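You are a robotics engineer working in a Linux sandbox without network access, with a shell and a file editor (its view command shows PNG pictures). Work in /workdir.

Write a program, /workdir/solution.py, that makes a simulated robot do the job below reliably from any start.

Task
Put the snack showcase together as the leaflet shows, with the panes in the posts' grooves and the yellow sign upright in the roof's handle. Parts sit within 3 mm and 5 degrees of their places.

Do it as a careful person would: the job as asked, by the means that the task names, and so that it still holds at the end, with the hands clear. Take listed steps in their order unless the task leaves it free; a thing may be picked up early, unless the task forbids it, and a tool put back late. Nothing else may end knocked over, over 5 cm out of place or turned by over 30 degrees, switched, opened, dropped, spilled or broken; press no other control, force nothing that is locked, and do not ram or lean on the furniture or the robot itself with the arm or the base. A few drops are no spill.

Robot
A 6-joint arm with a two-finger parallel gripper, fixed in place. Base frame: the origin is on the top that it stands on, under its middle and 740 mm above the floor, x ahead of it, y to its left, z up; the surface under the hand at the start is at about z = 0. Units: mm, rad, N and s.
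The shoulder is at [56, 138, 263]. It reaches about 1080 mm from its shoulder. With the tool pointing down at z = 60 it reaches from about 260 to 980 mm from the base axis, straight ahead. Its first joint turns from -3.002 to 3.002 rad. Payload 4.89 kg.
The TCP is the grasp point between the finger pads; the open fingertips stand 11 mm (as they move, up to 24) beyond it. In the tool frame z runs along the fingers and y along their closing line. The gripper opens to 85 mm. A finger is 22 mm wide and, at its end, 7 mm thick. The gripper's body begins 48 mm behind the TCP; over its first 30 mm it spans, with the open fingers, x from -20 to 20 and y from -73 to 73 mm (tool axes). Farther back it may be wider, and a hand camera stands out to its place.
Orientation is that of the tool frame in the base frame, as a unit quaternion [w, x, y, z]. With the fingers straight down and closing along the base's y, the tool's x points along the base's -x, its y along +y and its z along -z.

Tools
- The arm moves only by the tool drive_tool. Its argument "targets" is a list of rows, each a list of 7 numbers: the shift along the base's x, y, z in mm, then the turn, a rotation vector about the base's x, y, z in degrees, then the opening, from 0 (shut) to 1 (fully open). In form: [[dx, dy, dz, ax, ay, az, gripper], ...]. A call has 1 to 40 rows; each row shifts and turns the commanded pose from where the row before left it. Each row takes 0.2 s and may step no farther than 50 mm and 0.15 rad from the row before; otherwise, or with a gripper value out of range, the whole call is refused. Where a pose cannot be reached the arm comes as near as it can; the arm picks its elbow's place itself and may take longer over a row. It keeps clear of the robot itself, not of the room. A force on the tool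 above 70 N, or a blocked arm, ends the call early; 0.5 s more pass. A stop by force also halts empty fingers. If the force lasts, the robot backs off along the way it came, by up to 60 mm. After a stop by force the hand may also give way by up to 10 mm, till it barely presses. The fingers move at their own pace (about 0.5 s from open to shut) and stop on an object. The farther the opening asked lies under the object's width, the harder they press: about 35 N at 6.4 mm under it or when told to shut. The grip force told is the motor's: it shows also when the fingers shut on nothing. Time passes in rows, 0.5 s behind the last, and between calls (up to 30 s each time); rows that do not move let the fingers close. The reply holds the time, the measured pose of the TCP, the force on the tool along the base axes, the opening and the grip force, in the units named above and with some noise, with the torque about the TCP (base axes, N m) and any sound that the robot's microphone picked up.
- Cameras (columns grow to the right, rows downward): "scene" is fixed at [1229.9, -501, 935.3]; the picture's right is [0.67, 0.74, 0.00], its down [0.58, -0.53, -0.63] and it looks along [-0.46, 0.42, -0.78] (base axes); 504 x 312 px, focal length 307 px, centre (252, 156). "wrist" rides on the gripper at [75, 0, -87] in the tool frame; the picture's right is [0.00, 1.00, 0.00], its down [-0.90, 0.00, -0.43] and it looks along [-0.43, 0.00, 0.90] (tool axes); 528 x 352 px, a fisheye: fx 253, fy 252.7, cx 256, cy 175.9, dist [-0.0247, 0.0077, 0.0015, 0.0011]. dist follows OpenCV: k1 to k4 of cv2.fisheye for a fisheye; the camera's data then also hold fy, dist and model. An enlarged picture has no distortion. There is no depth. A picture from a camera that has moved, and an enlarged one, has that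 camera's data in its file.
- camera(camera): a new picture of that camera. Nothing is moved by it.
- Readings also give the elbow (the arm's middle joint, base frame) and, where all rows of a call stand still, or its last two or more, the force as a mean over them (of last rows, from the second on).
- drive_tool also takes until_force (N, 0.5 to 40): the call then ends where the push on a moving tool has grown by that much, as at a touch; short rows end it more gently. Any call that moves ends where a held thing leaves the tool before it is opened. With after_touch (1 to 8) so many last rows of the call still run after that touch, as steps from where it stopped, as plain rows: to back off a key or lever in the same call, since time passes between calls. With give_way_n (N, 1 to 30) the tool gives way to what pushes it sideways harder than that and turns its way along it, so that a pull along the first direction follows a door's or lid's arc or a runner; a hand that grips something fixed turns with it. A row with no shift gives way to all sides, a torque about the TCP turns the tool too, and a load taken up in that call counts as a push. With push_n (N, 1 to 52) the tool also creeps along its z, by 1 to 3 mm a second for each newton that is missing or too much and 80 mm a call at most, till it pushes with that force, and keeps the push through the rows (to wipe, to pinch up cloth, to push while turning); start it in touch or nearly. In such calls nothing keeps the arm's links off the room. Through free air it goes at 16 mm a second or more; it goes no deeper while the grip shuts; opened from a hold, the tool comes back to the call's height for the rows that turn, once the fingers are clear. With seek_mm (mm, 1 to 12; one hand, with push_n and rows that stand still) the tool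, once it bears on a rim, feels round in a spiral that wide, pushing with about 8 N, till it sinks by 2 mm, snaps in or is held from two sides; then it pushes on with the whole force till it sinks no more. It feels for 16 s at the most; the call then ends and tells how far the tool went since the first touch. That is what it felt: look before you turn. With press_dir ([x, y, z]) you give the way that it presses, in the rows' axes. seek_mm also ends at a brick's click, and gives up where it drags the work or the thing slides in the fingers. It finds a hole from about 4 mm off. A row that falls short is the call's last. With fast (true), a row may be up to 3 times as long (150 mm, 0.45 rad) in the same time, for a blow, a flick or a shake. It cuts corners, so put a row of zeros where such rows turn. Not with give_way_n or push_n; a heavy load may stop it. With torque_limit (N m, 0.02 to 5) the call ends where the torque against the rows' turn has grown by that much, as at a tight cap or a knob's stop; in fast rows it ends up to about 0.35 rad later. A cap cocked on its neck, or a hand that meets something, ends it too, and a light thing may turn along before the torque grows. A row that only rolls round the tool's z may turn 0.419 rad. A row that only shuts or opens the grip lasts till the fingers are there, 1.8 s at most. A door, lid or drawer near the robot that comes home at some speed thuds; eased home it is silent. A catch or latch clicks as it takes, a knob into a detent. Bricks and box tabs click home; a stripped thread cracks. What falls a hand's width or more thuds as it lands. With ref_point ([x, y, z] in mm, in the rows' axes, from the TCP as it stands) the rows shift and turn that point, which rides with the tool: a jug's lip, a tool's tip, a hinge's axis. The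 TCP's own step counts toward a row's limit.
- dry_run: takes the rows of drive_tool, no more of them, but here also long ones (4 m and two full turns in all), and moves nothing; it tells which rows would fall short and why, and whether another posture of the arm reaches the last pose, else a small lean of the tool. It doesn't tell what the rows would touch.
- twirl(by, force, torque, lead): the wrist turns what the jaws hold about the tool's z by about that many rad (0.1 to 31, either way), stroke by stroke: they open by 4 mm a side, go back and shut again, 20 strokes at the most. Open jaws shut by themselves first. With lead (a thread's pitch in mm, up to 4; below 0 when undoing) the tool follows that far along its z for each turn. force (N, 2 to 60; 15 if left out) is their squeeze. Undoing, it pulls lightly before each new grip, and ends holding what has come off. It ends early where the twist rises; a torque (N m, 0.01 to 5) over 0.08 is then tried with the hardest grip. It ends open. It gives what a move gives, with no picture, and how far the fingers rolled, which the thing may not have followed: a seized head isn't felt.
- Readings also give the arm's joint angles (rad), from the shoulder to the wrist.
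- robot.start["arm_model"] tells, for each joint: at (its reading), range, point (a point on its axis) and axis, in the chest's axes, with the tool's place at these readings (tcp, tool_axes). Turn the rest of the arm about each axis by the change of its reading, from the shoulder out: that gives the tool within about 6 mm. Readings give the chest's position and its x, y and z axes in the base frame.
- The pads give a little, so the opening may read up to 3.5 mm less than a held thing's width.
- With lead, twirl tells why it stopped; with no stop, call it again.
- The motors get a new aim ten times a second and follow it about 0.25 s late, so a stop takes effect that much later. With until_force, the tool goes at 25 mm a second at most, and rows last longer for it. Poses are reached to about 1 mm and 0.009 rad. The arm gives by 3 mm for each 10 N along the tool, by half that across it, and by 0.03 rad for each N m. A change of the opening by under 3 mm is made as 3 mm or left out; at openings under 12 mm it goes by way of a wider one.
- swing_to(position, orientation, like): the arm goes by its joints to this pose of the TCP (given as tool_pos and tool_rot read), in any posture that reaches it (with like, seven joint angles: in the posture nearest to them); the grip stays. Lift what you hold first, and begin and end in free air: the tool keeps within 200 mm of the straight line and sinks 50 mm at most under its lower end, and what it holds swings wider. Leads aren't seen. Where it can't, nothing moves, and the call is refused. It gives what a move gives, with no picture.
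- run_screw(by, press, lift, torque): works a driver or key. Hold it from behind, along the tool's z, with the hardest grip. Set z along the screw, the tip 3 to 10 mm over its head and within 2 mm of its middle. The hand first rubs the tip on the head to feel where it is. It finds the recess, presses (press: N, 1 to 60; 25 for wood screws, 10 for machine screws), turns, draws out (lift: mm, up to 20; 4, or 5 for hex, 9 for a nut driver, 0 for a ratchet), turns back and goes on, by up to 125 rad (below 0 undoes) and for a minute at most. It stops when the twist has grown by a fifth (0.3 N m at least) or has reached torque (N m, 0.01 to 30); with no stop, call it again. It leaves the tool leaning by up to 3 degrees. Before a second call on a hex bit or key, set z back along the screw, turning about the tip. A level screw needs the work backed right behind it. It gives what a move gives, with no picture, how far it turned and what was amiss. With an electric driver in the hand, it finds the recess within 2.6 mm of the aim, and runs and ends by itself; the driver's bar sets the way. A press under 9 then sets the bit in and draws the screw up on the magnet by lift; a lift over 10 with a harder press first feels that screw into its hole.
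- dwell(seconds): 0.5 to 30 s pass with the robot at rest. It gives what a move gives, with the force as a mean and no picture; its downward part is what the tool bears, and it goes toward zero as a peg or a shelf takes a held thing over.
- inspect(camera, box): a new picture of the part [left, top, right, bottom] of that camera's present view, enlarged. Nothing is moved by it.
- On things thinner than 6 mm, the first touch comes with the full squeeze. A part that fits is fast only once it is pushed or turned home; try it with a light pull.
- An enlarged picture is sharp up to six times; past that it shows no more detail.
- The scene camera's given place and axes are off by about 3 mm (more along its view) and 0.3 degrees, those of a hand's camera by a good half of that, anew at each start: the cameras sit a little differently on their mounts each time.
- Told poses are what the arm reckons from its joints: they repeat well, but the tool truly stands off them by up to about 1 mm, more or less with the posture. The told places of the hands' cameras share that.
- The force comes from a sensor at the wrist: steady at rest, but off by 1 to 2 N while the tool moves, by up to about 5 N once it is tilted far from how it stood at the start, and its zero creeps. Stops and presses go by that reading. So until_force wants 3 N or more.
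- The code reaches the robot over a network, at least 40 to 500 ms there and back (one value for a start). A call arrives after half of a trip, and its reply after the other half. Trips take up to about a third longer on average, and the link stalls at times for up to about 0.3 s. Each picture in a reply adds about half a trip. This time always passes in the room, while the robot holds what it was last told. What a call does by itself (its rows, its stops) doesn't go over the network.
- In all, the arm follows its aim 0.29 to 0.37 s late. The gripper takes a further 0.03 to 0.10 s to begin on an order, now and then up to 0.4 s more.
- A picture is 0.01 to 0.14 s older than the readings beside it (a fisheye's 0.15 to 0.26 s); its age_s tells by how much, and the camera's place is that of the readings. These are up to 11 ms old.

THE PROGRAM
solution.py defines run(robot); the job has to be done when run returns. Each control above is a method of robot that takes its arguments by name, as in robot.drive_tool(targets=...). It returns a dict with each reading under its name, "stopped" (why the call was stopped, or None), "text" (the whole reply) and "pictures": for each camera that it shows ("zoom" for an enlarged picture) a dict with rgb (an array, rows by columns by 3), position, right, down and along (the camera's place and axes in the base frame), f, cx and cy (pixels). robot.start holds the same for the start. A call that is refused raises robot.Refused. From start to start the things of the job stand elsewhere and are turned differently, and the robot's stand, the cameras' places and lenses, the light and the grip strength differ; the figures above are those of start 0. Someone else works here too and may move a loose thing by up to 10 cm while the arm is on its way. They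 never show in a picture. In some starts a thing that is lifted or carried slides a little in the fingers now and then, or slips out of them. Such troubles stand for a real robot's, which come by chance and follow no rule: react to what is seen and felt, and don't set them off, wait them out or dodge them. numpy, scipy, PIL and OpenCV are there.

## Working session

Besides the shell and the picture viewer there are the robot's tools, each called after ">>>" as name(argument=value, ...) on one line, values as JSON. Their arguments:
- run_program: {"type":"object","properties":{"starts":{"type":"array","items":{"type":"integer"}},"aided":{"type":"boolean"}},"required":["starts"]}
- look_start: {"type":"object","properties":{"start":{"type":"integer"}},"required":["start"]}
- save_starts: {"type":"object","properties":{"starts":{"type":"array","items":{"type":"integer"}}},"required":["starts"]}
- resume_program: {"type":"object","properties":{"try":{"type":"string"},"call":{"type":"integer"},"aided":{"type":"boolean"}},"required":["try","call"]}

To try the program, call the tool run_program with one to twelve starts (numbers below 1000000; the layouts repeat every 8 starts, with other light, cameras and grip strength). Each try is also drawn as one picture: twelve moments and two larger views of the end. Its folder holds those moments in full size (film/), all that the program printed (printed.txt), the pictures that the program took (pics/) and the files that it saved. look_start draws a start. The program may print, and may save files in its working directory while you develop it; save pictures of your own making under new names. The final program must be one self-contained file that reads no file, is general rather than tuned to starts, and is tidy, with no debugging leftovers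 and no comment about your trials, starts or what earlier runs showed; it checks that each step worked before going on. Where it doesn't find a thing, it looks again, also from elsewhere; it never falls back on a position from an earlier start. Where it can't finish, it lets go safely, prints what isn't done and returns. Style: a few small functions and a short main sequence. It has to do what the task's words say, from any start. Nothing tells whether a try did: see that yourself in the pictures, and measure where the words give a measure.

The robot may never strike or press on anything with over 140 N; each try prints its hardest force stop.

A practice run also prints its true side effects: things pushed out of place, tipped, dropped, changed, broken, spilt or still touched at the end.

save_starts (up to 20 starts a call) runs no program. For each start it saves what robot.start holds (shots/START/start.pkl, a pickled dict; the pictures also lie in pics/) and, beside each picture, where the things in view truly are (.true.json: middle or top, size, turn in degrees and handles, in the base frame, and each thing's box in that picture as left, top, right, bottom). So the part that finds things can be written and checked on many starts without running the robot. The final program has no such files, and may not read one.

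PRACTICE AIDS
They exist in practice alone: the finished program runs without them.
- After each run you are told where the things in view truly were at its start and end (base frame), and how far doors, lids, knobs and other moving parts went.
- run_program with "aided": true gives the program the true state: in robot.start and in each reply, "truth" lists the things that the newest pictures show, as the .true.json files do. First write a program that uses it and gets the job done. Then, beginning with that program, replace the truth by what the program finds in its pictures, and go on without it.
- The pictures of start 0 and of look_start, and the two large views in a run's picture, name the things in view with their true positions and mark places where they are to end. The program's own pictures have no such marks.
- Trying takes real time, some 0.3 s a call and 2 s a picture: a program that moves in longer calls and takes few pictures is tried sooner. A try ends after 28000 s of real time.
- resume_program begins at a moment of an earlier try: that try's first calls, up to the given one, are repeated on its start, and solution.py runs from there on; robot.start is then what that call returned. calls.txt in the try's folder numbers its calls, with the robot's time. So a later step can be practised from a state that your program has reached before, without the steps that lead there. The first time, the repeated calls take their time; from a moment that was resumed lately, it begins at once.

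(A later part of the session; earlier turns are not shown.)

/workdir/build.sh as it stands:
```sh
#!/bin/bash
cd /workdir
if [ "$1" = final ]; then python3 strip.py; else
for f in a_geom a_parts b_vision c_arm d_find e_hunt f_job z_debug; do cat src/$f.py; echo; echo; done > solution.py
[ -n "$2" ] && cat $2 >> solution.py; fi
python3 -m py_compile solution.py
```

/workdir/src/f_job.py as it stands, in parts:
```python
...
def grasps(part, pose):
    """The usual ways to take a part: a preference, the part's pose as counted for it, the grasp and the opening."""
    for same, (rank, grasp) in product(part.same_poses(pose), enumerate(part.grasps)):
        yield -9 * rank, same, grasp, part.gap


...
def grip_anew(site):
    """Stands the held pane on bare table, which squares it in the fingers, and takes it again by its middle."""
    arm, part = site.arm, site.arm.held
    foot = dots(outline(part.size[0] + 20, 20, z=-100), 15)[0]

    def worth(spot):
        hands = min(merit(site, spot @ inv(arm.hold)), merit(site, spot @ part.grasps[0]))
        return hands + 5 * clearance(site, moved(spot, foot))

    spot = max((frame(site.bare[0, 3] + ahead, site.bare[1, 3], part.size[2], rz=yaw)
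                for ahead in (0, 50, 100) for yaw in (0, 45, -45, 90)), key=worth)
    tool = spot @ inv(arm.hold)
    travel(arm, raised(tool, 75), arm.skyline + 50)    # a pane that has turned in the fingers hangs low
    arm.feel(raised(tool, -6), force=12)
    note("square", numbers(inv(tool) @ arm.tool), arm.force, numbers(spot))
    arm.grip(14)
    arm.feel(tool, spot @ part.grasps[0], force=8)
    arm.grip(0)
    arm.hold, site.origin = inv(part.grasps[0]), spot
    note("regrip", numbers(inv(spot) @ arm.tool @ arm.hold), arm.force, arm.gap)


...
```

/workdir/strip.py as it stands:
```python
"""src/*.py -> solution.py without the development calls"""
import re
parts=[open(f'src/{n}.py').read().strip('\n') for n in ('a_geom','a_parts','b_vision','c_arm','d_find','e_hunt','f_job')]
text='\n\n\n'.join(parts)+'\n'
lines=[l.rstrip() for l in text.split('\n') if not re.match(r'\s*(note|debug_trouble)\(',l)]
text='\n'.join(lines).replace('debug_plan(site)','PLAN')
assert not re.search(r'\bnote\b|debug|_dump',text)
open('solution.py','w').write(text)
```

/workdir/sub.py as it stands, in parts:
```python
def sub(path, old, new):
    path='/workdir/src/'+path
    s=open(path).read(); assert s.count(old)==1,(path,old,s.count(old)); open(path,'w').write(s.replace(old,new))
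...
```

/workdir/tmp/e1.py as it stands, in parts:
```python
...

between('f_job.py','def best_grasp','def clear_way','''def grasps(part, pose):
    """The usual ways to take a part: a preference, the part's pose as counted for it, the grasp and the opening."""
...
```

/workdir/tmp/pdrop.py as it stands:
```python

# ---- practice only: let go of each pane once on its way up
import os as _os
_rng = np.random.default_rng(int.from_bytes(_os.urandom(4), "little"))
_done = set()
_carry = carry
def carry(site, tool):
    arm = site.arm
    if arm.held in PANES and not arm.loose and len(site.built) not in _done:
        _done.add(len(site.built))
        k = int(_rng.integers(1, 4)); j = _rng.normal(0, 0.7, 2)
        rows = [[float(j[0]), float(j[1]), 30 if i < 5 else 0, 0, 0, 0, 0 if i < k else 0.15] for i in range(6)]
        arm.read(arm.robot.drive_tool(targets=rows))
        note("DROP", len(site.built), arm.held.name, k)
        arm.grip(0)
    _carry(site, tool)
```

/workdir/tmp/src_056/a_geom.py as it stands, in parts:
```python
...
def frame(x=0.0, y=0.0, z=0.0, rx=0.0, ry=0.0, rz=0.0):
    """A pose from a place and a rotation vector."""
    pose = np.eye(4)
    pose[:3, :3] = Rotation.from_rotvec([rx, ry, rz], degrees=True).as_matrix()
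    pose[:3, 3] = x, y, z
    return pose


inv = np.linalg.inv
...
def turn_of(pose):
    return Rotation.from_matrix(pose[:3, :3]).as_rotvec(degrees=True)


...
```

```bash
cd /workdir && grep -v "fit[0-9]" runs/060_start99/log.txt | cut -c1-150 | head -30; ./build.sh final; sed -n '/^# -* picking up/,/^def way_out/p' solution.py
```

```text
[8:601] see long pane [ 0.    4.05 -0.06 -1.83 -0.    0.  ] 0.98
[8:601] grasp long pane [977.23  78.59 132.94  -1.79   0.49 -30.59] [-115.     0.    -7.1    0.   150.     0. ] 16.0
[17:617] grab long pane 4.1 [-0.5  0.4  0.5] [ 0.25 -0.09 -0.21  0.22  0.11 -0.16]
[22:638] square [ 0.81 -0.69 -0.75  0.21 -0.54  0.11] [-0.7 -0.6 -0.4] [ 915.42 -170.11  127.      0.      0.     45.  ]
[25:648] regrip [-1.04 -0.03 -0.1  -0.06  0.12 -0.1 ] [-0.9 -0.6 -1. ] 4.1
[25:648] carry 0.0
[28:654] base [-0.94  0.02  0.85 -0.   -0.   -0.11] 0.98
[34:670] side touch 1.97 [-2.6 -0.3 -2.1]
[36:681] lower long pane True [ 0.21 -0.35 -0.    0.24 -0.06  0.09] [-1.4 -0.1  1.1]
[42:688] see long pane [ 0.   -0.29 -0.    0.13  0.    0.  ] 0.98
[47:695] see long pane [-0.    0.11 -0.   -0.05 -0.   -0.  ] 1.0
[47:695] grasp long pane [991.77 103.32 133.    -0.05   0.01 -30.49] [-115.     0.    -7.1    0.   150.     0. ] 16.0
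[54:709] grab long pane 4.1 [-0.8  0.8  0.3] [-0.34 -0.24 -0.73  0.24  0.14  0.06]
[59:730]    short [ 834.9 -252.6  120.6] [ 834.06 -251.47  114.7 ]
[59:730] square [ 0.22 -1.39 -0.01 -0.28 -0.64  0.08] [-0.5 -0.1  8.2] [ 915.42 -170.11  127.      0.      0.     45.  ]
[61:740]    short [ 915.2 -169.5  105.5] [ 915.42 -170.11  112.  ]
[62:741] regrip [ 0.27  0.7  -6.3  -0.18  0.25  0.3 ] [-1.3 -0.6 -1.2] 4.1
[62:741] carry 0.0
[65:746] base [-0.99 -0.42 -0.03  0.   -0.    0.05] 1.0
[70:762] side touch 2.81 [-2.7 -0.6 -2.3]
[72:772] lower long pane False [ 0.28 -0.03 -6.2   0.14 -0.06 -0.04] [0.3 0.  0. ]
[72:772] !! long pane: it does not go home
[72:772]    at [ 612.5 -148.1  157.8] gap 4.1 F [0.3 0.  0. ] None
[78:793] square [1.18 0.21 5.69 0.08 0.17 0.05] [-0.9  0.1 -1.3] [ 915.42 -170.11  127.      0.      0.    -45.  ]
[81:796] regrip [-0.33  0.55 -0.   -0.22 -0.39  0.02] [-0.4  0.1  0.5] 4.1
[81:796] carry 0.0
[84:802] base [-0.66 -0.36 -0.03  0.   -0.   -0.18] 0.93
[94:824] side touch 2.77 [-2.6 -0.3 -2. ]
[96:834] lower long pane True [ 1.65 -0.12  5.8   0.13 -0.17  0.07] [-0.4 -0.5 -0.3]
[102:842] see long pane [ 0.   -0.15 -0.    0.07  0.   -0.  ] 0.98
# ---------------------------------------------------------------- picking up

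def obstacles(site):
    """Boxes round the leaflet, the wall and the tall things on the table."""
    boxes = [(frame(y=site.leaflet), (0, 0, 0), (LEAFLET_END, 300, 270)),
             (frame(y=site.arm.leftmost), (0, 160, 0), (1500, 300, 2000))]
    boxes += [box_of(part, site.base @ place) for part, place in [(BASE, frame()), *site.built]]
    boxes += [box_of(holder, site.seen[holder], 4) for holder in (BLOCK, RACK)]
    return boxes + [box_of(part, site.seen[HOLDERS[part]] @ spot, np.array((8, 6, 1)))
                    for part, spots in site.stock.items() for spot in spots]


def clearance(site, points):
    """The least distance of the points from the table and the things on it."""
    gaps = [points[:, 2].min()]
    for pose, low, high in obstacles(site):
        local = moved(inv(pose), points)
        gaps.append(np.linalg.norm(local - local.clip(low, high), axis=1).min())
    return min(gaps)


def merit(site, tool):
    """How good a pose is for the hand: within reach, clear of things, upright and facing ahead."""
    room = clearance(site, moved(tool, dots(HAND, 15)[0]))
    if room < 12 or not (reachable(tool) and reachable(tool @ frame(z=-32))):
        return -np.inf
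    return min(room, 40) - 0.4 * (180 - tilt_of(tool)) - 0.2 * abs(yaw_of(tool) - 15)


def grasps(part, pose):
    """The usual ways to take a part: a preference, the part's pose as counted for it, the grasp and the opening."""
    for same, (rank, grasp) in product(part.same_poses(pose), enumerate(part.grasps)):
        yield -9 * rank, same, grasp, part.gap


def pinches(site, part, pose):
    """More ways for an awkward pane: off its middle and, if it lies low, at a slant that it follows when lifted."""
    end, steep = part.size[0] / 2 - 10, abs(pose[2, 1]) < 0.6
    holds = [(0, 0), (0, 15), (0, 40), (0, -20), (end / 2, 0), (-end / 2, 0), (-end / 2, 40), (end, 0), (end, 40)]
    holds += [(-end, lean) for lean in (0, 30, 60, 80)]
    slants = [(0, 0)] if steep else [(0, 0), (0, -4), (0, 4), (-22, 0), (22, 0), (-45, 0), (45, 0)]
    for flip, same, (x, lean), (slant, aside) in product((0, 180), part.same_poses(pose), holds, slants):
        grasp, gap = hand(x, z=-5 - 0.07 * abs(lean), lean=lean), part.gap + 0.36 * abs(slant)
        edge = same @ frame(z=-part.size[2] * (flip > 0), rx=flip)
        tool = edge @ grasp @ frame(0, aside, 13, rx=slant) @ frame(z=-13)
        tips = moved(tool, outline(22, gap + 14, z=9)).reshape(-1, 3)
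        room = clearance(site, tips)
        if (room > 0 or steep and tips[:, 2].min() > SIGN.rests) and merit(site, tool @ frame(z=-35)) > -np.inf:
            yield 4 * min(room, 8) - abs(slant) - abs(aside) - 0.1 * abs(x), tool @ inv(grasp), grasp, gap


def best_way(site, ways):
    """The best of these ways to take a part; None if the hand has room for none."""
    def worth(way):
        tool = way[1] @ way[2]
        return way[0] + merit(site, tool) - 15 * sum(apart(tool, other) < 10 for other in site.failed)

    best = max(ways, key=worth, default=None)
    return best[1:] if best and np.isfinite(worth(best)) else None


def clear_way(site, tray):
    """The shift over bare table that brings a tray within reach."""
    travel(site.arm, LOOKOUTS[2])
    clutter = colour_maps(site.arm.look(), 10)["thing"]
    cells = moved(inv(tray), np.stack([MAP_X, MAP_Y, 0 * MAP_X], -1))
    clutter[np.all(np.abs(cells[..., :2]) < (50, 80), -1)] = 0
    rim = moved(tray, dots(outline(90, 160), 10)[0]) - (MAP_X[0, 0], MAP_Y[0, 0], 0)

    def cost(shift):
        columns, rows, _ = ((rim + np.linspace(0, 1, 8)[:, None, None] * shift) / CELL).T
        return map_coordinates(clutter, [rows, columns], order=0, cval=1).sum() + 0.05 * np.linalg.norm(shift)

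    shifts = [np.array((x, y, 0)) for x in range(-240, -30, 15) for y in range(-90, 91, 15)]
    for shift in sorted(shifts, key=cost):
        if merit(site, frame(*(shift + (40, 0, 0))) @ tray @ TRAY.grasps[1]) > 0:
            return shift
    raise Trouble("a tray is out of reach")


def stroke(tray, shift, length):
    """The first and last pose of the tool as a tip, this far beyond the TCP, draws a tray along."""
    outward = np.degrees(np.arctan2(tray[1, 3], tray[0, 3]))
    facing = np.clip(np.degrees(np.arctan2(-shift[1], -shift[0])), outward + 12, outward + 30)
    pull = shift / np.linalg.norm(shift)
    for lean, inset in ((-40, 10), (-40, 18), (-46, 18)):
        tip = frame(*(tray[:3, 3] + inset * pull - (0, 0, 13))) @ hand(yaw=facing - 180, lean=lean)
        hook = tip @ frame(11, 0, -length)
        if posture(raised(hook, 25))[2] < STRETCHED:
            break
    return hook, frame(*(shift + (24 - inset) * pull)) @ hook


def rake(arm, hook, end):
    """Hooks into a tray, slides it over the table and comes out again."""
    travel(arm, raised(hook, 30))
    if not arm.feel(hook):
        arm.feel(end, force=8, step=5)
    back = frame(*8 * (hook - end)[:3, 3] / apart(hook, end)) @ arm.tool
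    arm.go(back, raised(back, 50), step=15)


def pull_nearer(site, tray):
    """Rakes a far tray in with the shut fingers or, if they are too short, with a post that then goes back."""
    arm, shift = site.arm, clear_way(site, tray)
    site.seen.pop(TRAY, None)
    hook, end = stroke(tray, shift, fingertip(0))
    if posture(hook)[2] < STRETCHED + 3:
        arm.grip(0)
        rake(arm, hook, end)
    else:
        home, stock = locate(site, POST), list(site.stock[POST])
        try:
            take(site, POST, home)
            rake(arm, *stroke(tray, shift, moved(arm.hold, (0, 0, -POST.size[2]))[2]))
        except Trouble as trouble:
            print(f"post: {trouble}")
        install(site, POST, inv(site.base) @ home)
        site.stock[POST] = stock
    arm.grip(FULL_GAP)


def draw_over_rack(site, part, pose):
    """Presses on a pane that lies flat on the rack and slides it till its near end stands out."""
    arm, rack = site.arm, site.seen[RACK]
    x, y, z = moved(inv(rack) @ pose, (0, 0, -part.size[2] / 2))
    tools = [rack @ frame(50, np.clip(y, -40, 40), 4, ry=-lean) @ hand(z=24, yaw=yaw)
             for lean in (0, 15, 30) for yaw in (0, 90, -90)]
    tool = max(tools, key=lambda tool: merit(site, tool))
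    if abs(pose[2, 1]) < 0.9 or abs(z) > 12 or x < -35 or merit(site, tool) == -np.inf:
        raise Trouble("the hand cannot get at it")
    arm.grip(0)
    travel(arm, raised(tool, 30))
    arm.feel(raised(tool, -3))
    arm.follow([frame(*-min(x + 45, 110) * rack[:3, 0]) @ arm.tool], 5, push_n=5, press_dir=[0, 0, -1])
    arm.go(raised(arm.tool, 40), step=15)
    arm.grip(FULL_GAP)


def take(site, part, pose):
    """Grips the part or, where the hand cannot get at it, brings it nearer first."""
    arm = site.arm
    if pose[0, 3] < LEAFLET_END:    # the leaflet stands behind whatever lies there, and leans away from it
        site.leaflet = max(site.leaflet, moved(pose, part.corners)[:, 1].max() + 45)
    way = best_way(site, grasps(part, pose))
    arm.loose = part in PANES and (way is None or site.origin is not None or len(site.failed) > 0)
    if arm.loose:
        way = best_way(site, pinches(site, part, pose))
    if way is not None:
        pick_up(site, part, *way)
    elif part is TRAY and pose[2, 3] == TRAY.rests:
        pull_nearer(site, pose)
    elif part is POST and tilt_of(pose) > 45:
        take(site, LYING_POST, pose @ inv(POST_IN_LYING))
    elif arm.loose:
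        draw_over_rack(site, part, pose)
    else:
        raise Trouble("the hand cannot get at it")


def shut(arm, gap, alone):
    """Shuts the fingers; while they stay wider than `alone` they hold a neighbour too, and take a shallower hold."""
    for _ in range(8):
        arm.grip(0)
        if 1 < arm.gap < alone:
            return
        if arm.gap <= 1:
            break
        arm.grip(gap)
        arm.go(arm.tool @ frame(z=-5), rest=1)
    raise Trouble("the fingers did not get hold of it")


def pick_up(site, part, pose, grasp, gap):
    """Shuts the fingers on the part, after a last look at it, and lifts it."""
    arm, tool = site.arm, pose @ grasp
    above = tool @ frame(z=min(grasp[2, 3], 0) - 30)
    site.failed.append(tool)    # till the fingers have hold of it
    arm.grip(gap)
    travel(arm, raised(above, 4))
    if part not in SHEETS and tilt_of(pose) < 45:
        if measure(arm, part.close_edges, pose, (2, 2, 0, 0, 0, 1), spacing=part.spacing)[1] < 0.5:
            raise Trouble("it is no longer where it was")
    arm.settle(above)
    tare = arm.weigh() if arm.loose else None
    if arm.feel(tool, force=8, step=5) and not (arm.loose and apart(arm.tool, tool) < 22):
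        raise Trouble("the fingers met something")
    shut(arm, gap, alone=6 if part in PANES and gap == part.gap else FULL_GAP)
    site.failed.pop()
    miss = inv(arm.tool) @ tool
    arm.held, arm.hold = part, frame(miss[0, 3], 0, miss[2, 3], ry=turn_of(miss)[1]) @ inv(grasp)
    if site.origin is None and part in HOLDERS:
        del site.stock[part][0]
    site.origin, arm.left_at = pose, None
    site.seen.pop(part, None)
    if part is TRAY and site.bare is None:
        site.bare = pose
    lift(site)
    if arm.loose and arm.weigh() > tare + 4:
        arm.feel(tool)
        arm.held = None
        site.failed.append(tool)
        raise Trouble("the rack comes up with it")


def way_out(site):
```

```bash
cd /workdir && python3 - <<'E'
from sub import *
sub('f_job.py','''    miss = inv(arm.tool) @ tool
    arm.held, arm.hold = part, frame(miss[0, 3], 0, miss[2, 3], ry=turn_of(miss)[1]) @ inv(grasp)
''','''    arm.held, arm.hold = part, hold_of(arm, pose, grasp)
''')
sub('f_job.py','''def pick_up(site''','''def hold_of(arm, pose, grasp):
    """How a part sits in the fingers, which centre it, given that the hand stands a little off the grasp."""
    miss = inv(arm.tool) @ pose @ grasp
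    return frame(miss[0, 3], 0, miss[2, 3], ry=turn_of(miss)[1]) @ inv(grasp)


def pick_up(site''')
sub('f_job.py','arm.hold, site.origin = inv(part.grasps[0]), spot','arm.hold, site.origin = hold_of(arm, spot, part.grasps[0]), spot')
E
./build.sh dev tmp/pdrop.py
```

```text
(no output)
```

>>> run_program(starts=[0,1,3,5,7,10], aided=true)

```text
start 0: the program ran to its end; ended at 1433 s after 755 calls; force stops 0; side effects: none; picture: runs/061_start0/film.png
truly, at the start (base frame, mm): showcase base middle [602.0, -119.0, 29.0], turned -2.0 degrees; water pan middle [397.0, 60.0, 14.0], turned 1.0 degrees; snack tray middle [831.0, -202.0, 10.0], turned 0.0 degrees; snack tray middle [925.0, -163.0, 10.0], turned 3.0 degrees; snack tray middle [1075.0, -170.0, 10.0], turned -12.0 degrees; corner post middle [606.0, 34.0, 84.0], turned -1.0 degrees; corner post middle [666.0, 33.0, 84.0], turned -1.0 degrees; corner post middle [726.0, 31.0, 84.0], turned -1.0 degrees; corner post middle [786.0, 30.0, 84.0], turned -1.0 degrees; short pane middle [939.0, 37.0, 70.0], turned -26.0 degrees; short pane middle [953.0, 67.0, 70.0], turned -26.0 degrees; long pane middle [968.0, 96.0, 70.0], turned -26.0 degrees; long pane middle [982.0, 126.0, 70.0], turned -26.0 degrees; showcase roof middle [271.0, -141.0, 20.0], turned -6.0 degrees; snack sign middle [923.0, 6.0, 36.0], turned -26.0 degrees; post block middle [696.0, 32.0, 12.0], turned -1.0 degrees
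truly, at the end (base frame, mm): showcase base middle [602.0, -119.0, 29.0], turned -2.0 degrees; snack tray middle [682.0, -122.0, 62.0], turned -2.0 degrees; corner post middle [735.0, -45.0, 102.0], turned -2.0 degrees; corner post middle [469.0, -195.0, 102.0], turned -2.0 degrees; corner post middle [729.0, -204.0, 102.0], turned -2.0 degrees; short pane middle [732.0, -125.0, 116.0], turned 88.0 degrees; long pane middle [600.0, -200.0, 116.0], turned -2.0 degrees; showcase roof middle [602.0, -119.0, 192.0], turned -2.0 degrees; snack sign middle [603.0, -119.0, 228.0], turned -2.0 degrees; post block middle [696.0, 32.0, 12.0], turned -1.0 degrees
short pane: it slipped out of the fingers
short pane: it slipped out of the fingers
long pane: it slipped out of the fingers
long pane: it has missed a groove
long pane: it slipped out of the fingers
roof: the fingers did not get hold of it
the showcase is together

start 1: the program ran to its end; ended at 1371 s after 718 calls; force stops 0; side effects: none; picture: runs/061_start1/film.png
truly, at the start (base frame, mm): showcase base middle [599.0, -116.0, 29.0], turned 2.0 degrees; water pan middle [268.0, -2.0, 14.0], turned 15.0 degrees; snack tray middle [811.0, -232.0, 10.0], turned 6.0 degrees; snack tray middle [917.0, -243.0, 10.0], turned -5.0 degrees; snack tray middle [1079.0, -191.0, 10.0], turned 19.0 degrees; corner post middle [475.0, 49.0, 84.0], turned 1.0 degrees; corner post middle [535.0, 50.0, 84.0], turned 1.0 degrees; corner post middle [595.0, 51.0, 84.0], turned 1.0 degrees; corner post middle [655.0, 53.0, 84.0], turned 1.0 degrees; short pane middle [890.0, -72.0, 70.0], turned -3.0 degrees; short pane middle [892.0, -39.0, 70.0], turned -3.0 degrees; long pane middle [894.0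, -6.0, 70.0], turned -3.0 degrees; long pane middle [896.0, 27.0, 70.0], turned -3.0 degrees; showcase roof middle [261.0, -189.0, 20.0], turned 2.0 degrees; snack sign middle [888.0, -107.0, 36.0], turned -3.0 degrees; leaflet middle [376.0, 244.0, 133.0], turned -2.0 degrees
truly, at the end (base frame, mm): showcase base middle [599.0, -116.0, 29.0], turned 2.0 degrees; snack tray middle [600.0, -116.0, 62.0], turned 1.0 degrees; snack tray middle [522.0, -118.0, 62.0], turned 1.0 degrees; snack tray middle [678.0, -114.0, 62.0], turned 1.0 degrees; corner post middle [467.0, -40.0, 102.0], turned 2.0 degrees; corner post middle [471.0, -199.0, 102.0], turned 2.0 degrees; corner post middle [732.0, -192.0, 102.0], turned 2.0 degrees; short pane middle [469.0, -119.0, 116.0], turned 91.0 degrees; long pane middle [598.0, -35.0, 116.0], turned 2.0 degrees; long pane middle [602.0, -195.0, 116.0], turned 1.0 degrees; showcase roof middle [599.0, -116.0, 192.0], turned 2.0 degrees; snack sign middle [599.0, -115.0, 228.0], turned 1.0 degrees
short pane: it slipped out of the fingers
short pane: it slipped out of the fingers
long pane: it slipped out of the fingers
long pane: it slipped out of the fingers
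the showcase is together

start 3: the program ran to its end; ended at 1686 s after 835 calls; force stops 0; side effects: none; picture: runs/061_start3/film.png
truly, at the start (base frame, mm): showcase base middle [613.0, -68.0, 29.0], turned 0.0 degrees; water pan middle [319.0, 50.0, 14.0], turned 6.0 degrees; snack tray middle [816.0, -170.0, 10.0], turned 1.0 degrees; snack tray middle [916.0, -184.0, 10.0], turned -4.0 degrees; snack tray middle [1031.0, -201.0, 10.0], turned -8.0 degrees; corner post middle [578.0, 91.0, 84.0], turned 1.0 degrees; corner post middle [638.0, 93.0, 84.0], turned 1.0 degrees; corner post middle [698.0, 94.0, 84.0], turned 1.0 degrees; corner post middle [758.0, 95.0, 84.0], turned 1.0 degrees; short pane middle [943.0, 21.0, 70.0], turned -31.0 degrees; short pane middle [959.0, 49.0, 70.0], turned -31.0 degrees; long pane middle [976.0, 78.0, 70.0], turned -31.0 degrees; long pane middle [993.0, 106.0, 70.0], turned -31.0 degrees; showcase roof middle [254.0, -162.0, 20.0], turned 0.0 degrees; snack sign middle [925.0, -9.0, 36.0], turned -31.0 degrees; post block middle [668.0, 93.0, 12.0], turned 1.0 degrees
truly, at the end (base frame, mm): showcase base middle [613.0, -68.0, 29.0], turned 0.0 degrees; water pan middle [613.0, -68.0, 36.0], turned 0.0 degrees; snack tray middle [613.0, -68.0, 62.0], turned -1.0 degrees; snack tray middle [534.0, -67.0, 62.0], turned 0.0 degrees; snack tray middle [691.0, -68.0, 62.0], turned 180.0 degrees; corner post middle [483.0, 13.0, 102.0], turned 0.0 degrees; corner post middle [743.0, 12.0, 102.0], turned 0.0 degrees; corner post middle [482.0, -147.0, 102.0], turned 0.0 degrees; corner post middle [742.0, -149.0, 102.0], turned 0.0 degrees; short pane middle [841.0, -51.0, 15.0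], turned -9.0 degrees; short pane middle [785.0, 209.0, 67.0], turned -42.0 degrees; long pane middle [907.0, 136.0, 70.0], turned -48.0 degrees; long pane middle [931.0, 158.0, 70.0], turned -48.0 degrees; showcase roof middle [254.0, -162.0, 20.0], turned 0.0 degrees; snack sign middle [833.0, 70.0, 36.0], turned -48.0 degrees
short pane: it slipped out of the fingers
short pane: the hand cannot get at it
short pane: the hand cannot get at it
short pane: the hand cannot get at it
short pane: the hand cannot get at it
the short pane does not go in; not done: short pane, short pane, long pane, long pane, roof, sign

start 5: the program ran to its end; ended at 1314 s after 684 calls; force stops 0; side effects: none; picture: runs/061_start5/film.png
truly, at the start (base frame, mm): showcase base middle [605.0, -151.0, 29.0], turned 4.0 degrees; water pan middle [283.0, -17.0, 14.0], turned 0.0 degrees; snack tray middle [822.0, -222.0, 10.0], turned -9.0 degrees; snack tray middle [926.0, -222.0, 10.0], turned 1.0 degrees; snack tray middle [1054.0, -192.0, 10.0], turned -1.0 degrees; corner post middle [450.0, 43.0, 84.0], turned -12.0 degrees; corner post middle [508.0, 30.0, 84.0], turned -12.0 degrees; corner post middle [567.0, 18.0, 84.0], turned -12.0 degrees; corner post middle [626.0, 6.0, 84.0], turned -12.0 degrees; short pane middle [937.0, -17.0, 70.0], turned 14.0 degrees; short pane middle [929.0, 15.0, 70.0], turned 14.0 degrees; long pane middle [921.0, 47.0, 70.0], turned 14.0 degrees; long pane middle [914.0, 79.0, 70.0], turned 14.0 degrees; showcase roof middle [243.0, -205.0, 20.0], turned 4.0 degrees; snack sign middle [945.0, -51.0, 36.0], turned 14.0 degrees
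truly, at the end (base frame, mm): showcase base middle [605.0, -151.0, 29.0], turned 4.0 degrees; snack tray middle [685.0, -146.0, 62.0], turned 4.0 degrees; corner post middle [729.0, -62.0, 102.0], turned 4.0 degrees; corner post middle [482.0, -240.0, 102.0], turned 5.0 degrees; corner post middle [741.0, -221.0, 102.0], turned 4.0 degrees; short pane middle [735.0, -141.0, 116.0], turned 94.0 degrees; long pane middle [612.0, -230.0, 116.0], turned 4.0 degrees; showcase roof middle [606.0, -151.0, 192.0], turned 4.0 degrees; snack sign middle [607.0, -151.0, 228.0], turned 4.0 degrees; post block middle [538.0, 24.0, 12.0], turned -12.0 degrees
short pane: it slipped out of the fingers
short pane: the fingers met something
long pane: it slipped out of the fingers
long pane: it slipped out of the fingers
the showcase is together

start 7: the program ran to its end; ended at 1130 s after 534 calls; force stops 0; side effects: none; picture: runs/061_start7/film.png
truly, at the start (base frame, mm): showcase base middle [596.0, -165.0, 29.0], turned -9.0 degrees; water pan middle [247.0, -17.0, 14.0], turned -21.0 degrees; snack tray middle [822.0, -174.0, 10.0], turned -2.0 degrees; snack tray middle [920.0, -222.0, 10.0], turned 6.0 degrees; snack tray middle [1079.0, -201.0, 10.0], turned 12.0 degrees; corner post middle [522.0, 20.0, 84.0], turned 8.0 degrees; corner post middle [582.0, 28.0, 84.0], turned 8.0 degrees; corner post middle [641.0, 36.0, 84.0], turned 8.0 degrees; corner post middle [701.0, 45.0, 84.0], turned 8.0 degrees; short pane middle [913.0, 29.0, 70.0], turned 35.0 degrees; short pane middle [894.0, 56.0, 70.0], turned 35.0 degrees; long pane middle [875.0, 83.0, 70.0], turned 35.0 degrees; long pane middle [856.0, 110.0, 70.0], turned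 35.0 degrees; showcase roof middle [266.0, -212.0, 20.0], turned 1.0 degrees; snack sign middle [933.0, 0.0, 36.0], turned 35.0 degrees; post block middle [611.0, 32.0, 12.0], turned 8.0 degrees
truly, at the end (base frame, mm): showcase base middle [596.0, -165.0, 29.0], turned -9.0 degrees; water pan middle [595.0, -165.0, 36.0], turned -9.0 degrees; snack tray middle [596.0, -166.0, 62.0], turned -10.0 degrees; snack tray middle [519.0, -152.0, 62.0], turned -10.0 degrees; snack tray middle [674.0, -178.0, 62.0], turned -10.0 degrees; corner post middle [480.0, -65.0, 102.0], turned -9.0 degrees; corner post middle [737.0, -107.0, 102.0], turned -9.0 degrees; corner post middle [454.0, -223.0, 102.0], turned -9.0 degrees; corner post middle [711.0, -264.0, 102.0], turned -10.0 degrees; short pane middle [912.0, 29.0, 80.0], turned 35.0 degrees; short pane middle [893.0, 57.0, 69.0], turned 35.0 degrees; long pane middle [875.0, 83.0, 70.0], turned 35.0 degrees; long pane middle [856.0, 110.0, 70.0], turned 35.0 degrees; showcase roof middle [266.0, -212.0, 20.0], turned 1.0 degrees; snack sign middle [934.0, -1.0, 36.0], turned 35.0 degrees; post block middle [612.0, 32.0, 12.0], turned 8.0 degrees
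short pane: it slipped out of the fingers
short pane: the hand cannot get at it
short pane: the hand cannot get at it
short pane: the hand cannot get at it
short pane: the hand cannot get at it
short pane: the hand cannot get at it
short pane: the hand cannot get at it
the short pane does not go in; not done: short pane, short pane, long pane, long pane, roof, sign

start 10: the program ran to its end; ended at 1277 s after 728 calls; force stops 0; side effects: none; picture: runs/061_start10/film.png
truly, at the start (base frame, mm): showcase base middle [600.0, -129.0, 29.0], turned 9.0 degrees; water pan middle [262.0, -13.0, 14.0], turned 1.0 degrees; snack tray middle [827.0, -242.0, 10.0], turned 0.0 degrees; snack tray middle [932.0, -235.0, 10.0], turned 1.0 degrees; snack tray middle [1067.0, -223.0, 10.0], turned -11.0 degrees; corner post middle [541.0, 53.0, 84.0], turned -4.0 degrees; corner post middle [601.0, 49.0, 84.0], turned -4.0 degrees; corner post middle [661.0, 46.0, 84.0], turned -4.0 degrees; corner post middle [721.0, 42.0, 84.0], turned -4.0 degrees; short pane middle [958.0, -54.0, 70.0], turned -9.0 degrees; short pane middle [963.0, -22.0, 70.0], turned -9.0 degrees; long pane middle [968.0, 11.0, 70.0], turned -9.0 degrees; long pane middle [973.0, 44.0, 70.0], turned -9.0 degrees; showcase roof middle [271.0, -183.0, 20.0], turned 2.0 degrees; snack sign middle [953.0, -89.0, 36.0], turned -9.0 degrees; post block middle [631.0, 47.0, 12.0], turned -4.0 degrees
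truly, at the end (base frame, mm): showcase base middle [600.0, -129.0, 29.0], turned 9.0 degrees; corner post middle [484.0, -229.0, 102.0], turned 9.0 degrees; corner post middle [741.0, -187.0, 102.0], turned 9.0 degrees; long pane middle [614.0, -208.0, 116.0], turned 9.0 degrees; showcase roof middle [600.0, -129.0, 192.0], turned 10.0 degrees; snack sign middle [600.0, -129.0, 228.0], turned 9.0 degrees; post block middle [631.0, 48.0, 12.0], turned -4.0 degrees
short pane: it slipped out of the fingers
short pane: it slipped out of the fingers
long pane: it slipped out of the fingers
long pane: it slipped out of the fingers
the showcase is together
```

```bash
cd /workdir && ls && wc -l src/*.py && grep -E '!!|fallen|grasp' runs/061_start7/log.txt 2>/dev/null | head -40; ls runs/061_start7 2>/dev/null
```

```text
__pycache__
build.sh
dev.py
devtools.py
ev.py
lg.py
lib_explore.py
mkres.sh
mont.py
pics
res.py
runs
shots
solution.py
src
src_v018
st.py
start0
strip.py
sub.py
tmp
   82 src/a_geom.py
   98 src/a_parts.py
  208 src/b_vision.py
  165 src/c_arm.py
  224 src/d_find.py
  185 src/e_hunt.py
  484 src/f_job.py
   50 src/z_debug.py
 1496 total
[38:78] grasp water pan [246.87 -17.48  28.     0.     0.   -20.91] [   5.    0.    4.   -0. -150.   -0.] 30
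[71:147] grasp tray [ 823.13 -173.67   20.      0.      0.     -2.38] [  0.  -63.5  11.    0.  180.    0. ] 20
[103:211] grasp tray [ 919.52 -221.92   20.      0.      0.      5.76] [  0.  -63.5  11.    0.  180.    0. ] 20
[151:334] grasp tray [ 961.41 -195.08   20.      0.      0.     17.31] [  0.  -63.5  13.5   0.  160.    0. ] 20
[189:411] grasp post [700.34  44.65 164.     0.     0.     7.98] [  0.   0. -22.   0. 180.   0.] 40
[214:463] grasp post [640.84  36.27 164.     0.     0.     7.94] [  0.   0. -22.   0. 180.   0.] 40
[241:519] grasp post [581.22  27.59 164.     0.     0.     8.07] [  0.   0. -22.   0. 180.   0.] 40
[267:574] grasp post [521.96  19.35 164.     0.     0.     7.99] [  0.   0. -22.   0. 180.   0.] 40
[292:627] grasp short pane [911.94  30.12 132.92  -1.91  -0.61  35.27] [  0.   0. -15.   0. 165.   0.] 16
[305:656] !! short pane: it slipped out of the fingers
[342:716] fallen [913.63  30.8   75.82 -33.47 -12.37  33.4 ] -0.59
[342:716] !! short pane: the hand cannot get at it
[379:795] fallen [911.27  28.44  77.13 -34.02 -10.58  33.59] -0.59
[379:795] !! short pane: the hand cannot get at it
[416:871] fallen [912.78  29.85  78.11 -33.86 -10.72  33.49] -0.59
[416:871] !! short pane: the hand cannot get at it
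[453:949] fallen [913.58  30.33  75.26 -33.87 -11.77  33.86] -0.58
[453:949] !! short pane: the hand cannot get at it
[490:1022] fallen [912.57  29.77  77.94 -33.3  -13.31  34.14] -0.59
[490:1022] !! short pane: the hand cannot get at it
[527:1099] fallen [913.41  30.24  74.92 -34.39 -10.33  34.02] -0.59
[527:1099] !! short pane: the hand cannot get at it
[532:1125] !! the short pane does not go in; not done: short pane, short pane, long pane, long pane, roof, sign
calls.txt
fallen341.pkl
fallen378.pkl
fallen415.pkl
fallen452.pkl
fallen489.pkl
fallen526.pkl
film
film.png
fit001.jpg
fit002.jpg
fit003.jpg
fit004.jpg
fit005.jpg
fit006.jpg
fit007.jpg
fit008.jpg
fit009.jpg
fit010.jpg
fit011.jpg
fit012.jpg
fit013.jpg
fit014.jpg
fit015.jpg
fit016.jpg
fit017.jpg
fit018.jpg
fit019.jpg
fit020.jpg
fit021.jpg
fit022.jpg
fit023.jpg
fit024.jpg
fit025.jpg
fit026.jpg
fit027.jpg
fit028.jpg
fit029.jpg
fit030.jpg
fit031.jpg
fit032.jpg
fit033.jpg
fit034.jpg
fit035.jpg
fit036.jpg
fit037.jpg
fit038.jpg
fit039.jpg
fit040.jpg
fit041.jpg
fit042.jpg
fit043.jpg
fit044.jpg
fit045.jpg
fit046.jpg
fit047.jpg
fit048.jpg
fit049.jpg
fit050.jpg
fit051.jpg
fit052.jpg
fit053.jpg
fit054.jpg
fit055.jpg
fit056.jpg
fit057.jpg
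fit058.jpg
fit059.jpg
fit060.jpg
fit061.jpg
fit062.jpg
fit063.jpg
fit064.jpg
fit065.jpg
fit066.jpg
fit067.jpg
fit068.jpg
fit069.jpg
fit070.jpg
fit071.jpg
fit072.jpg
fit073.jpg
fit074.jpg
fit075.jpg
fit076.jpg
fit077.jpg
fit078.jpg
fit079.jpg
fit080.jpg
fit081.jpg
fit082.jpg
fit083.jpg
log.txt
pics
printed.txt
solution.py
```

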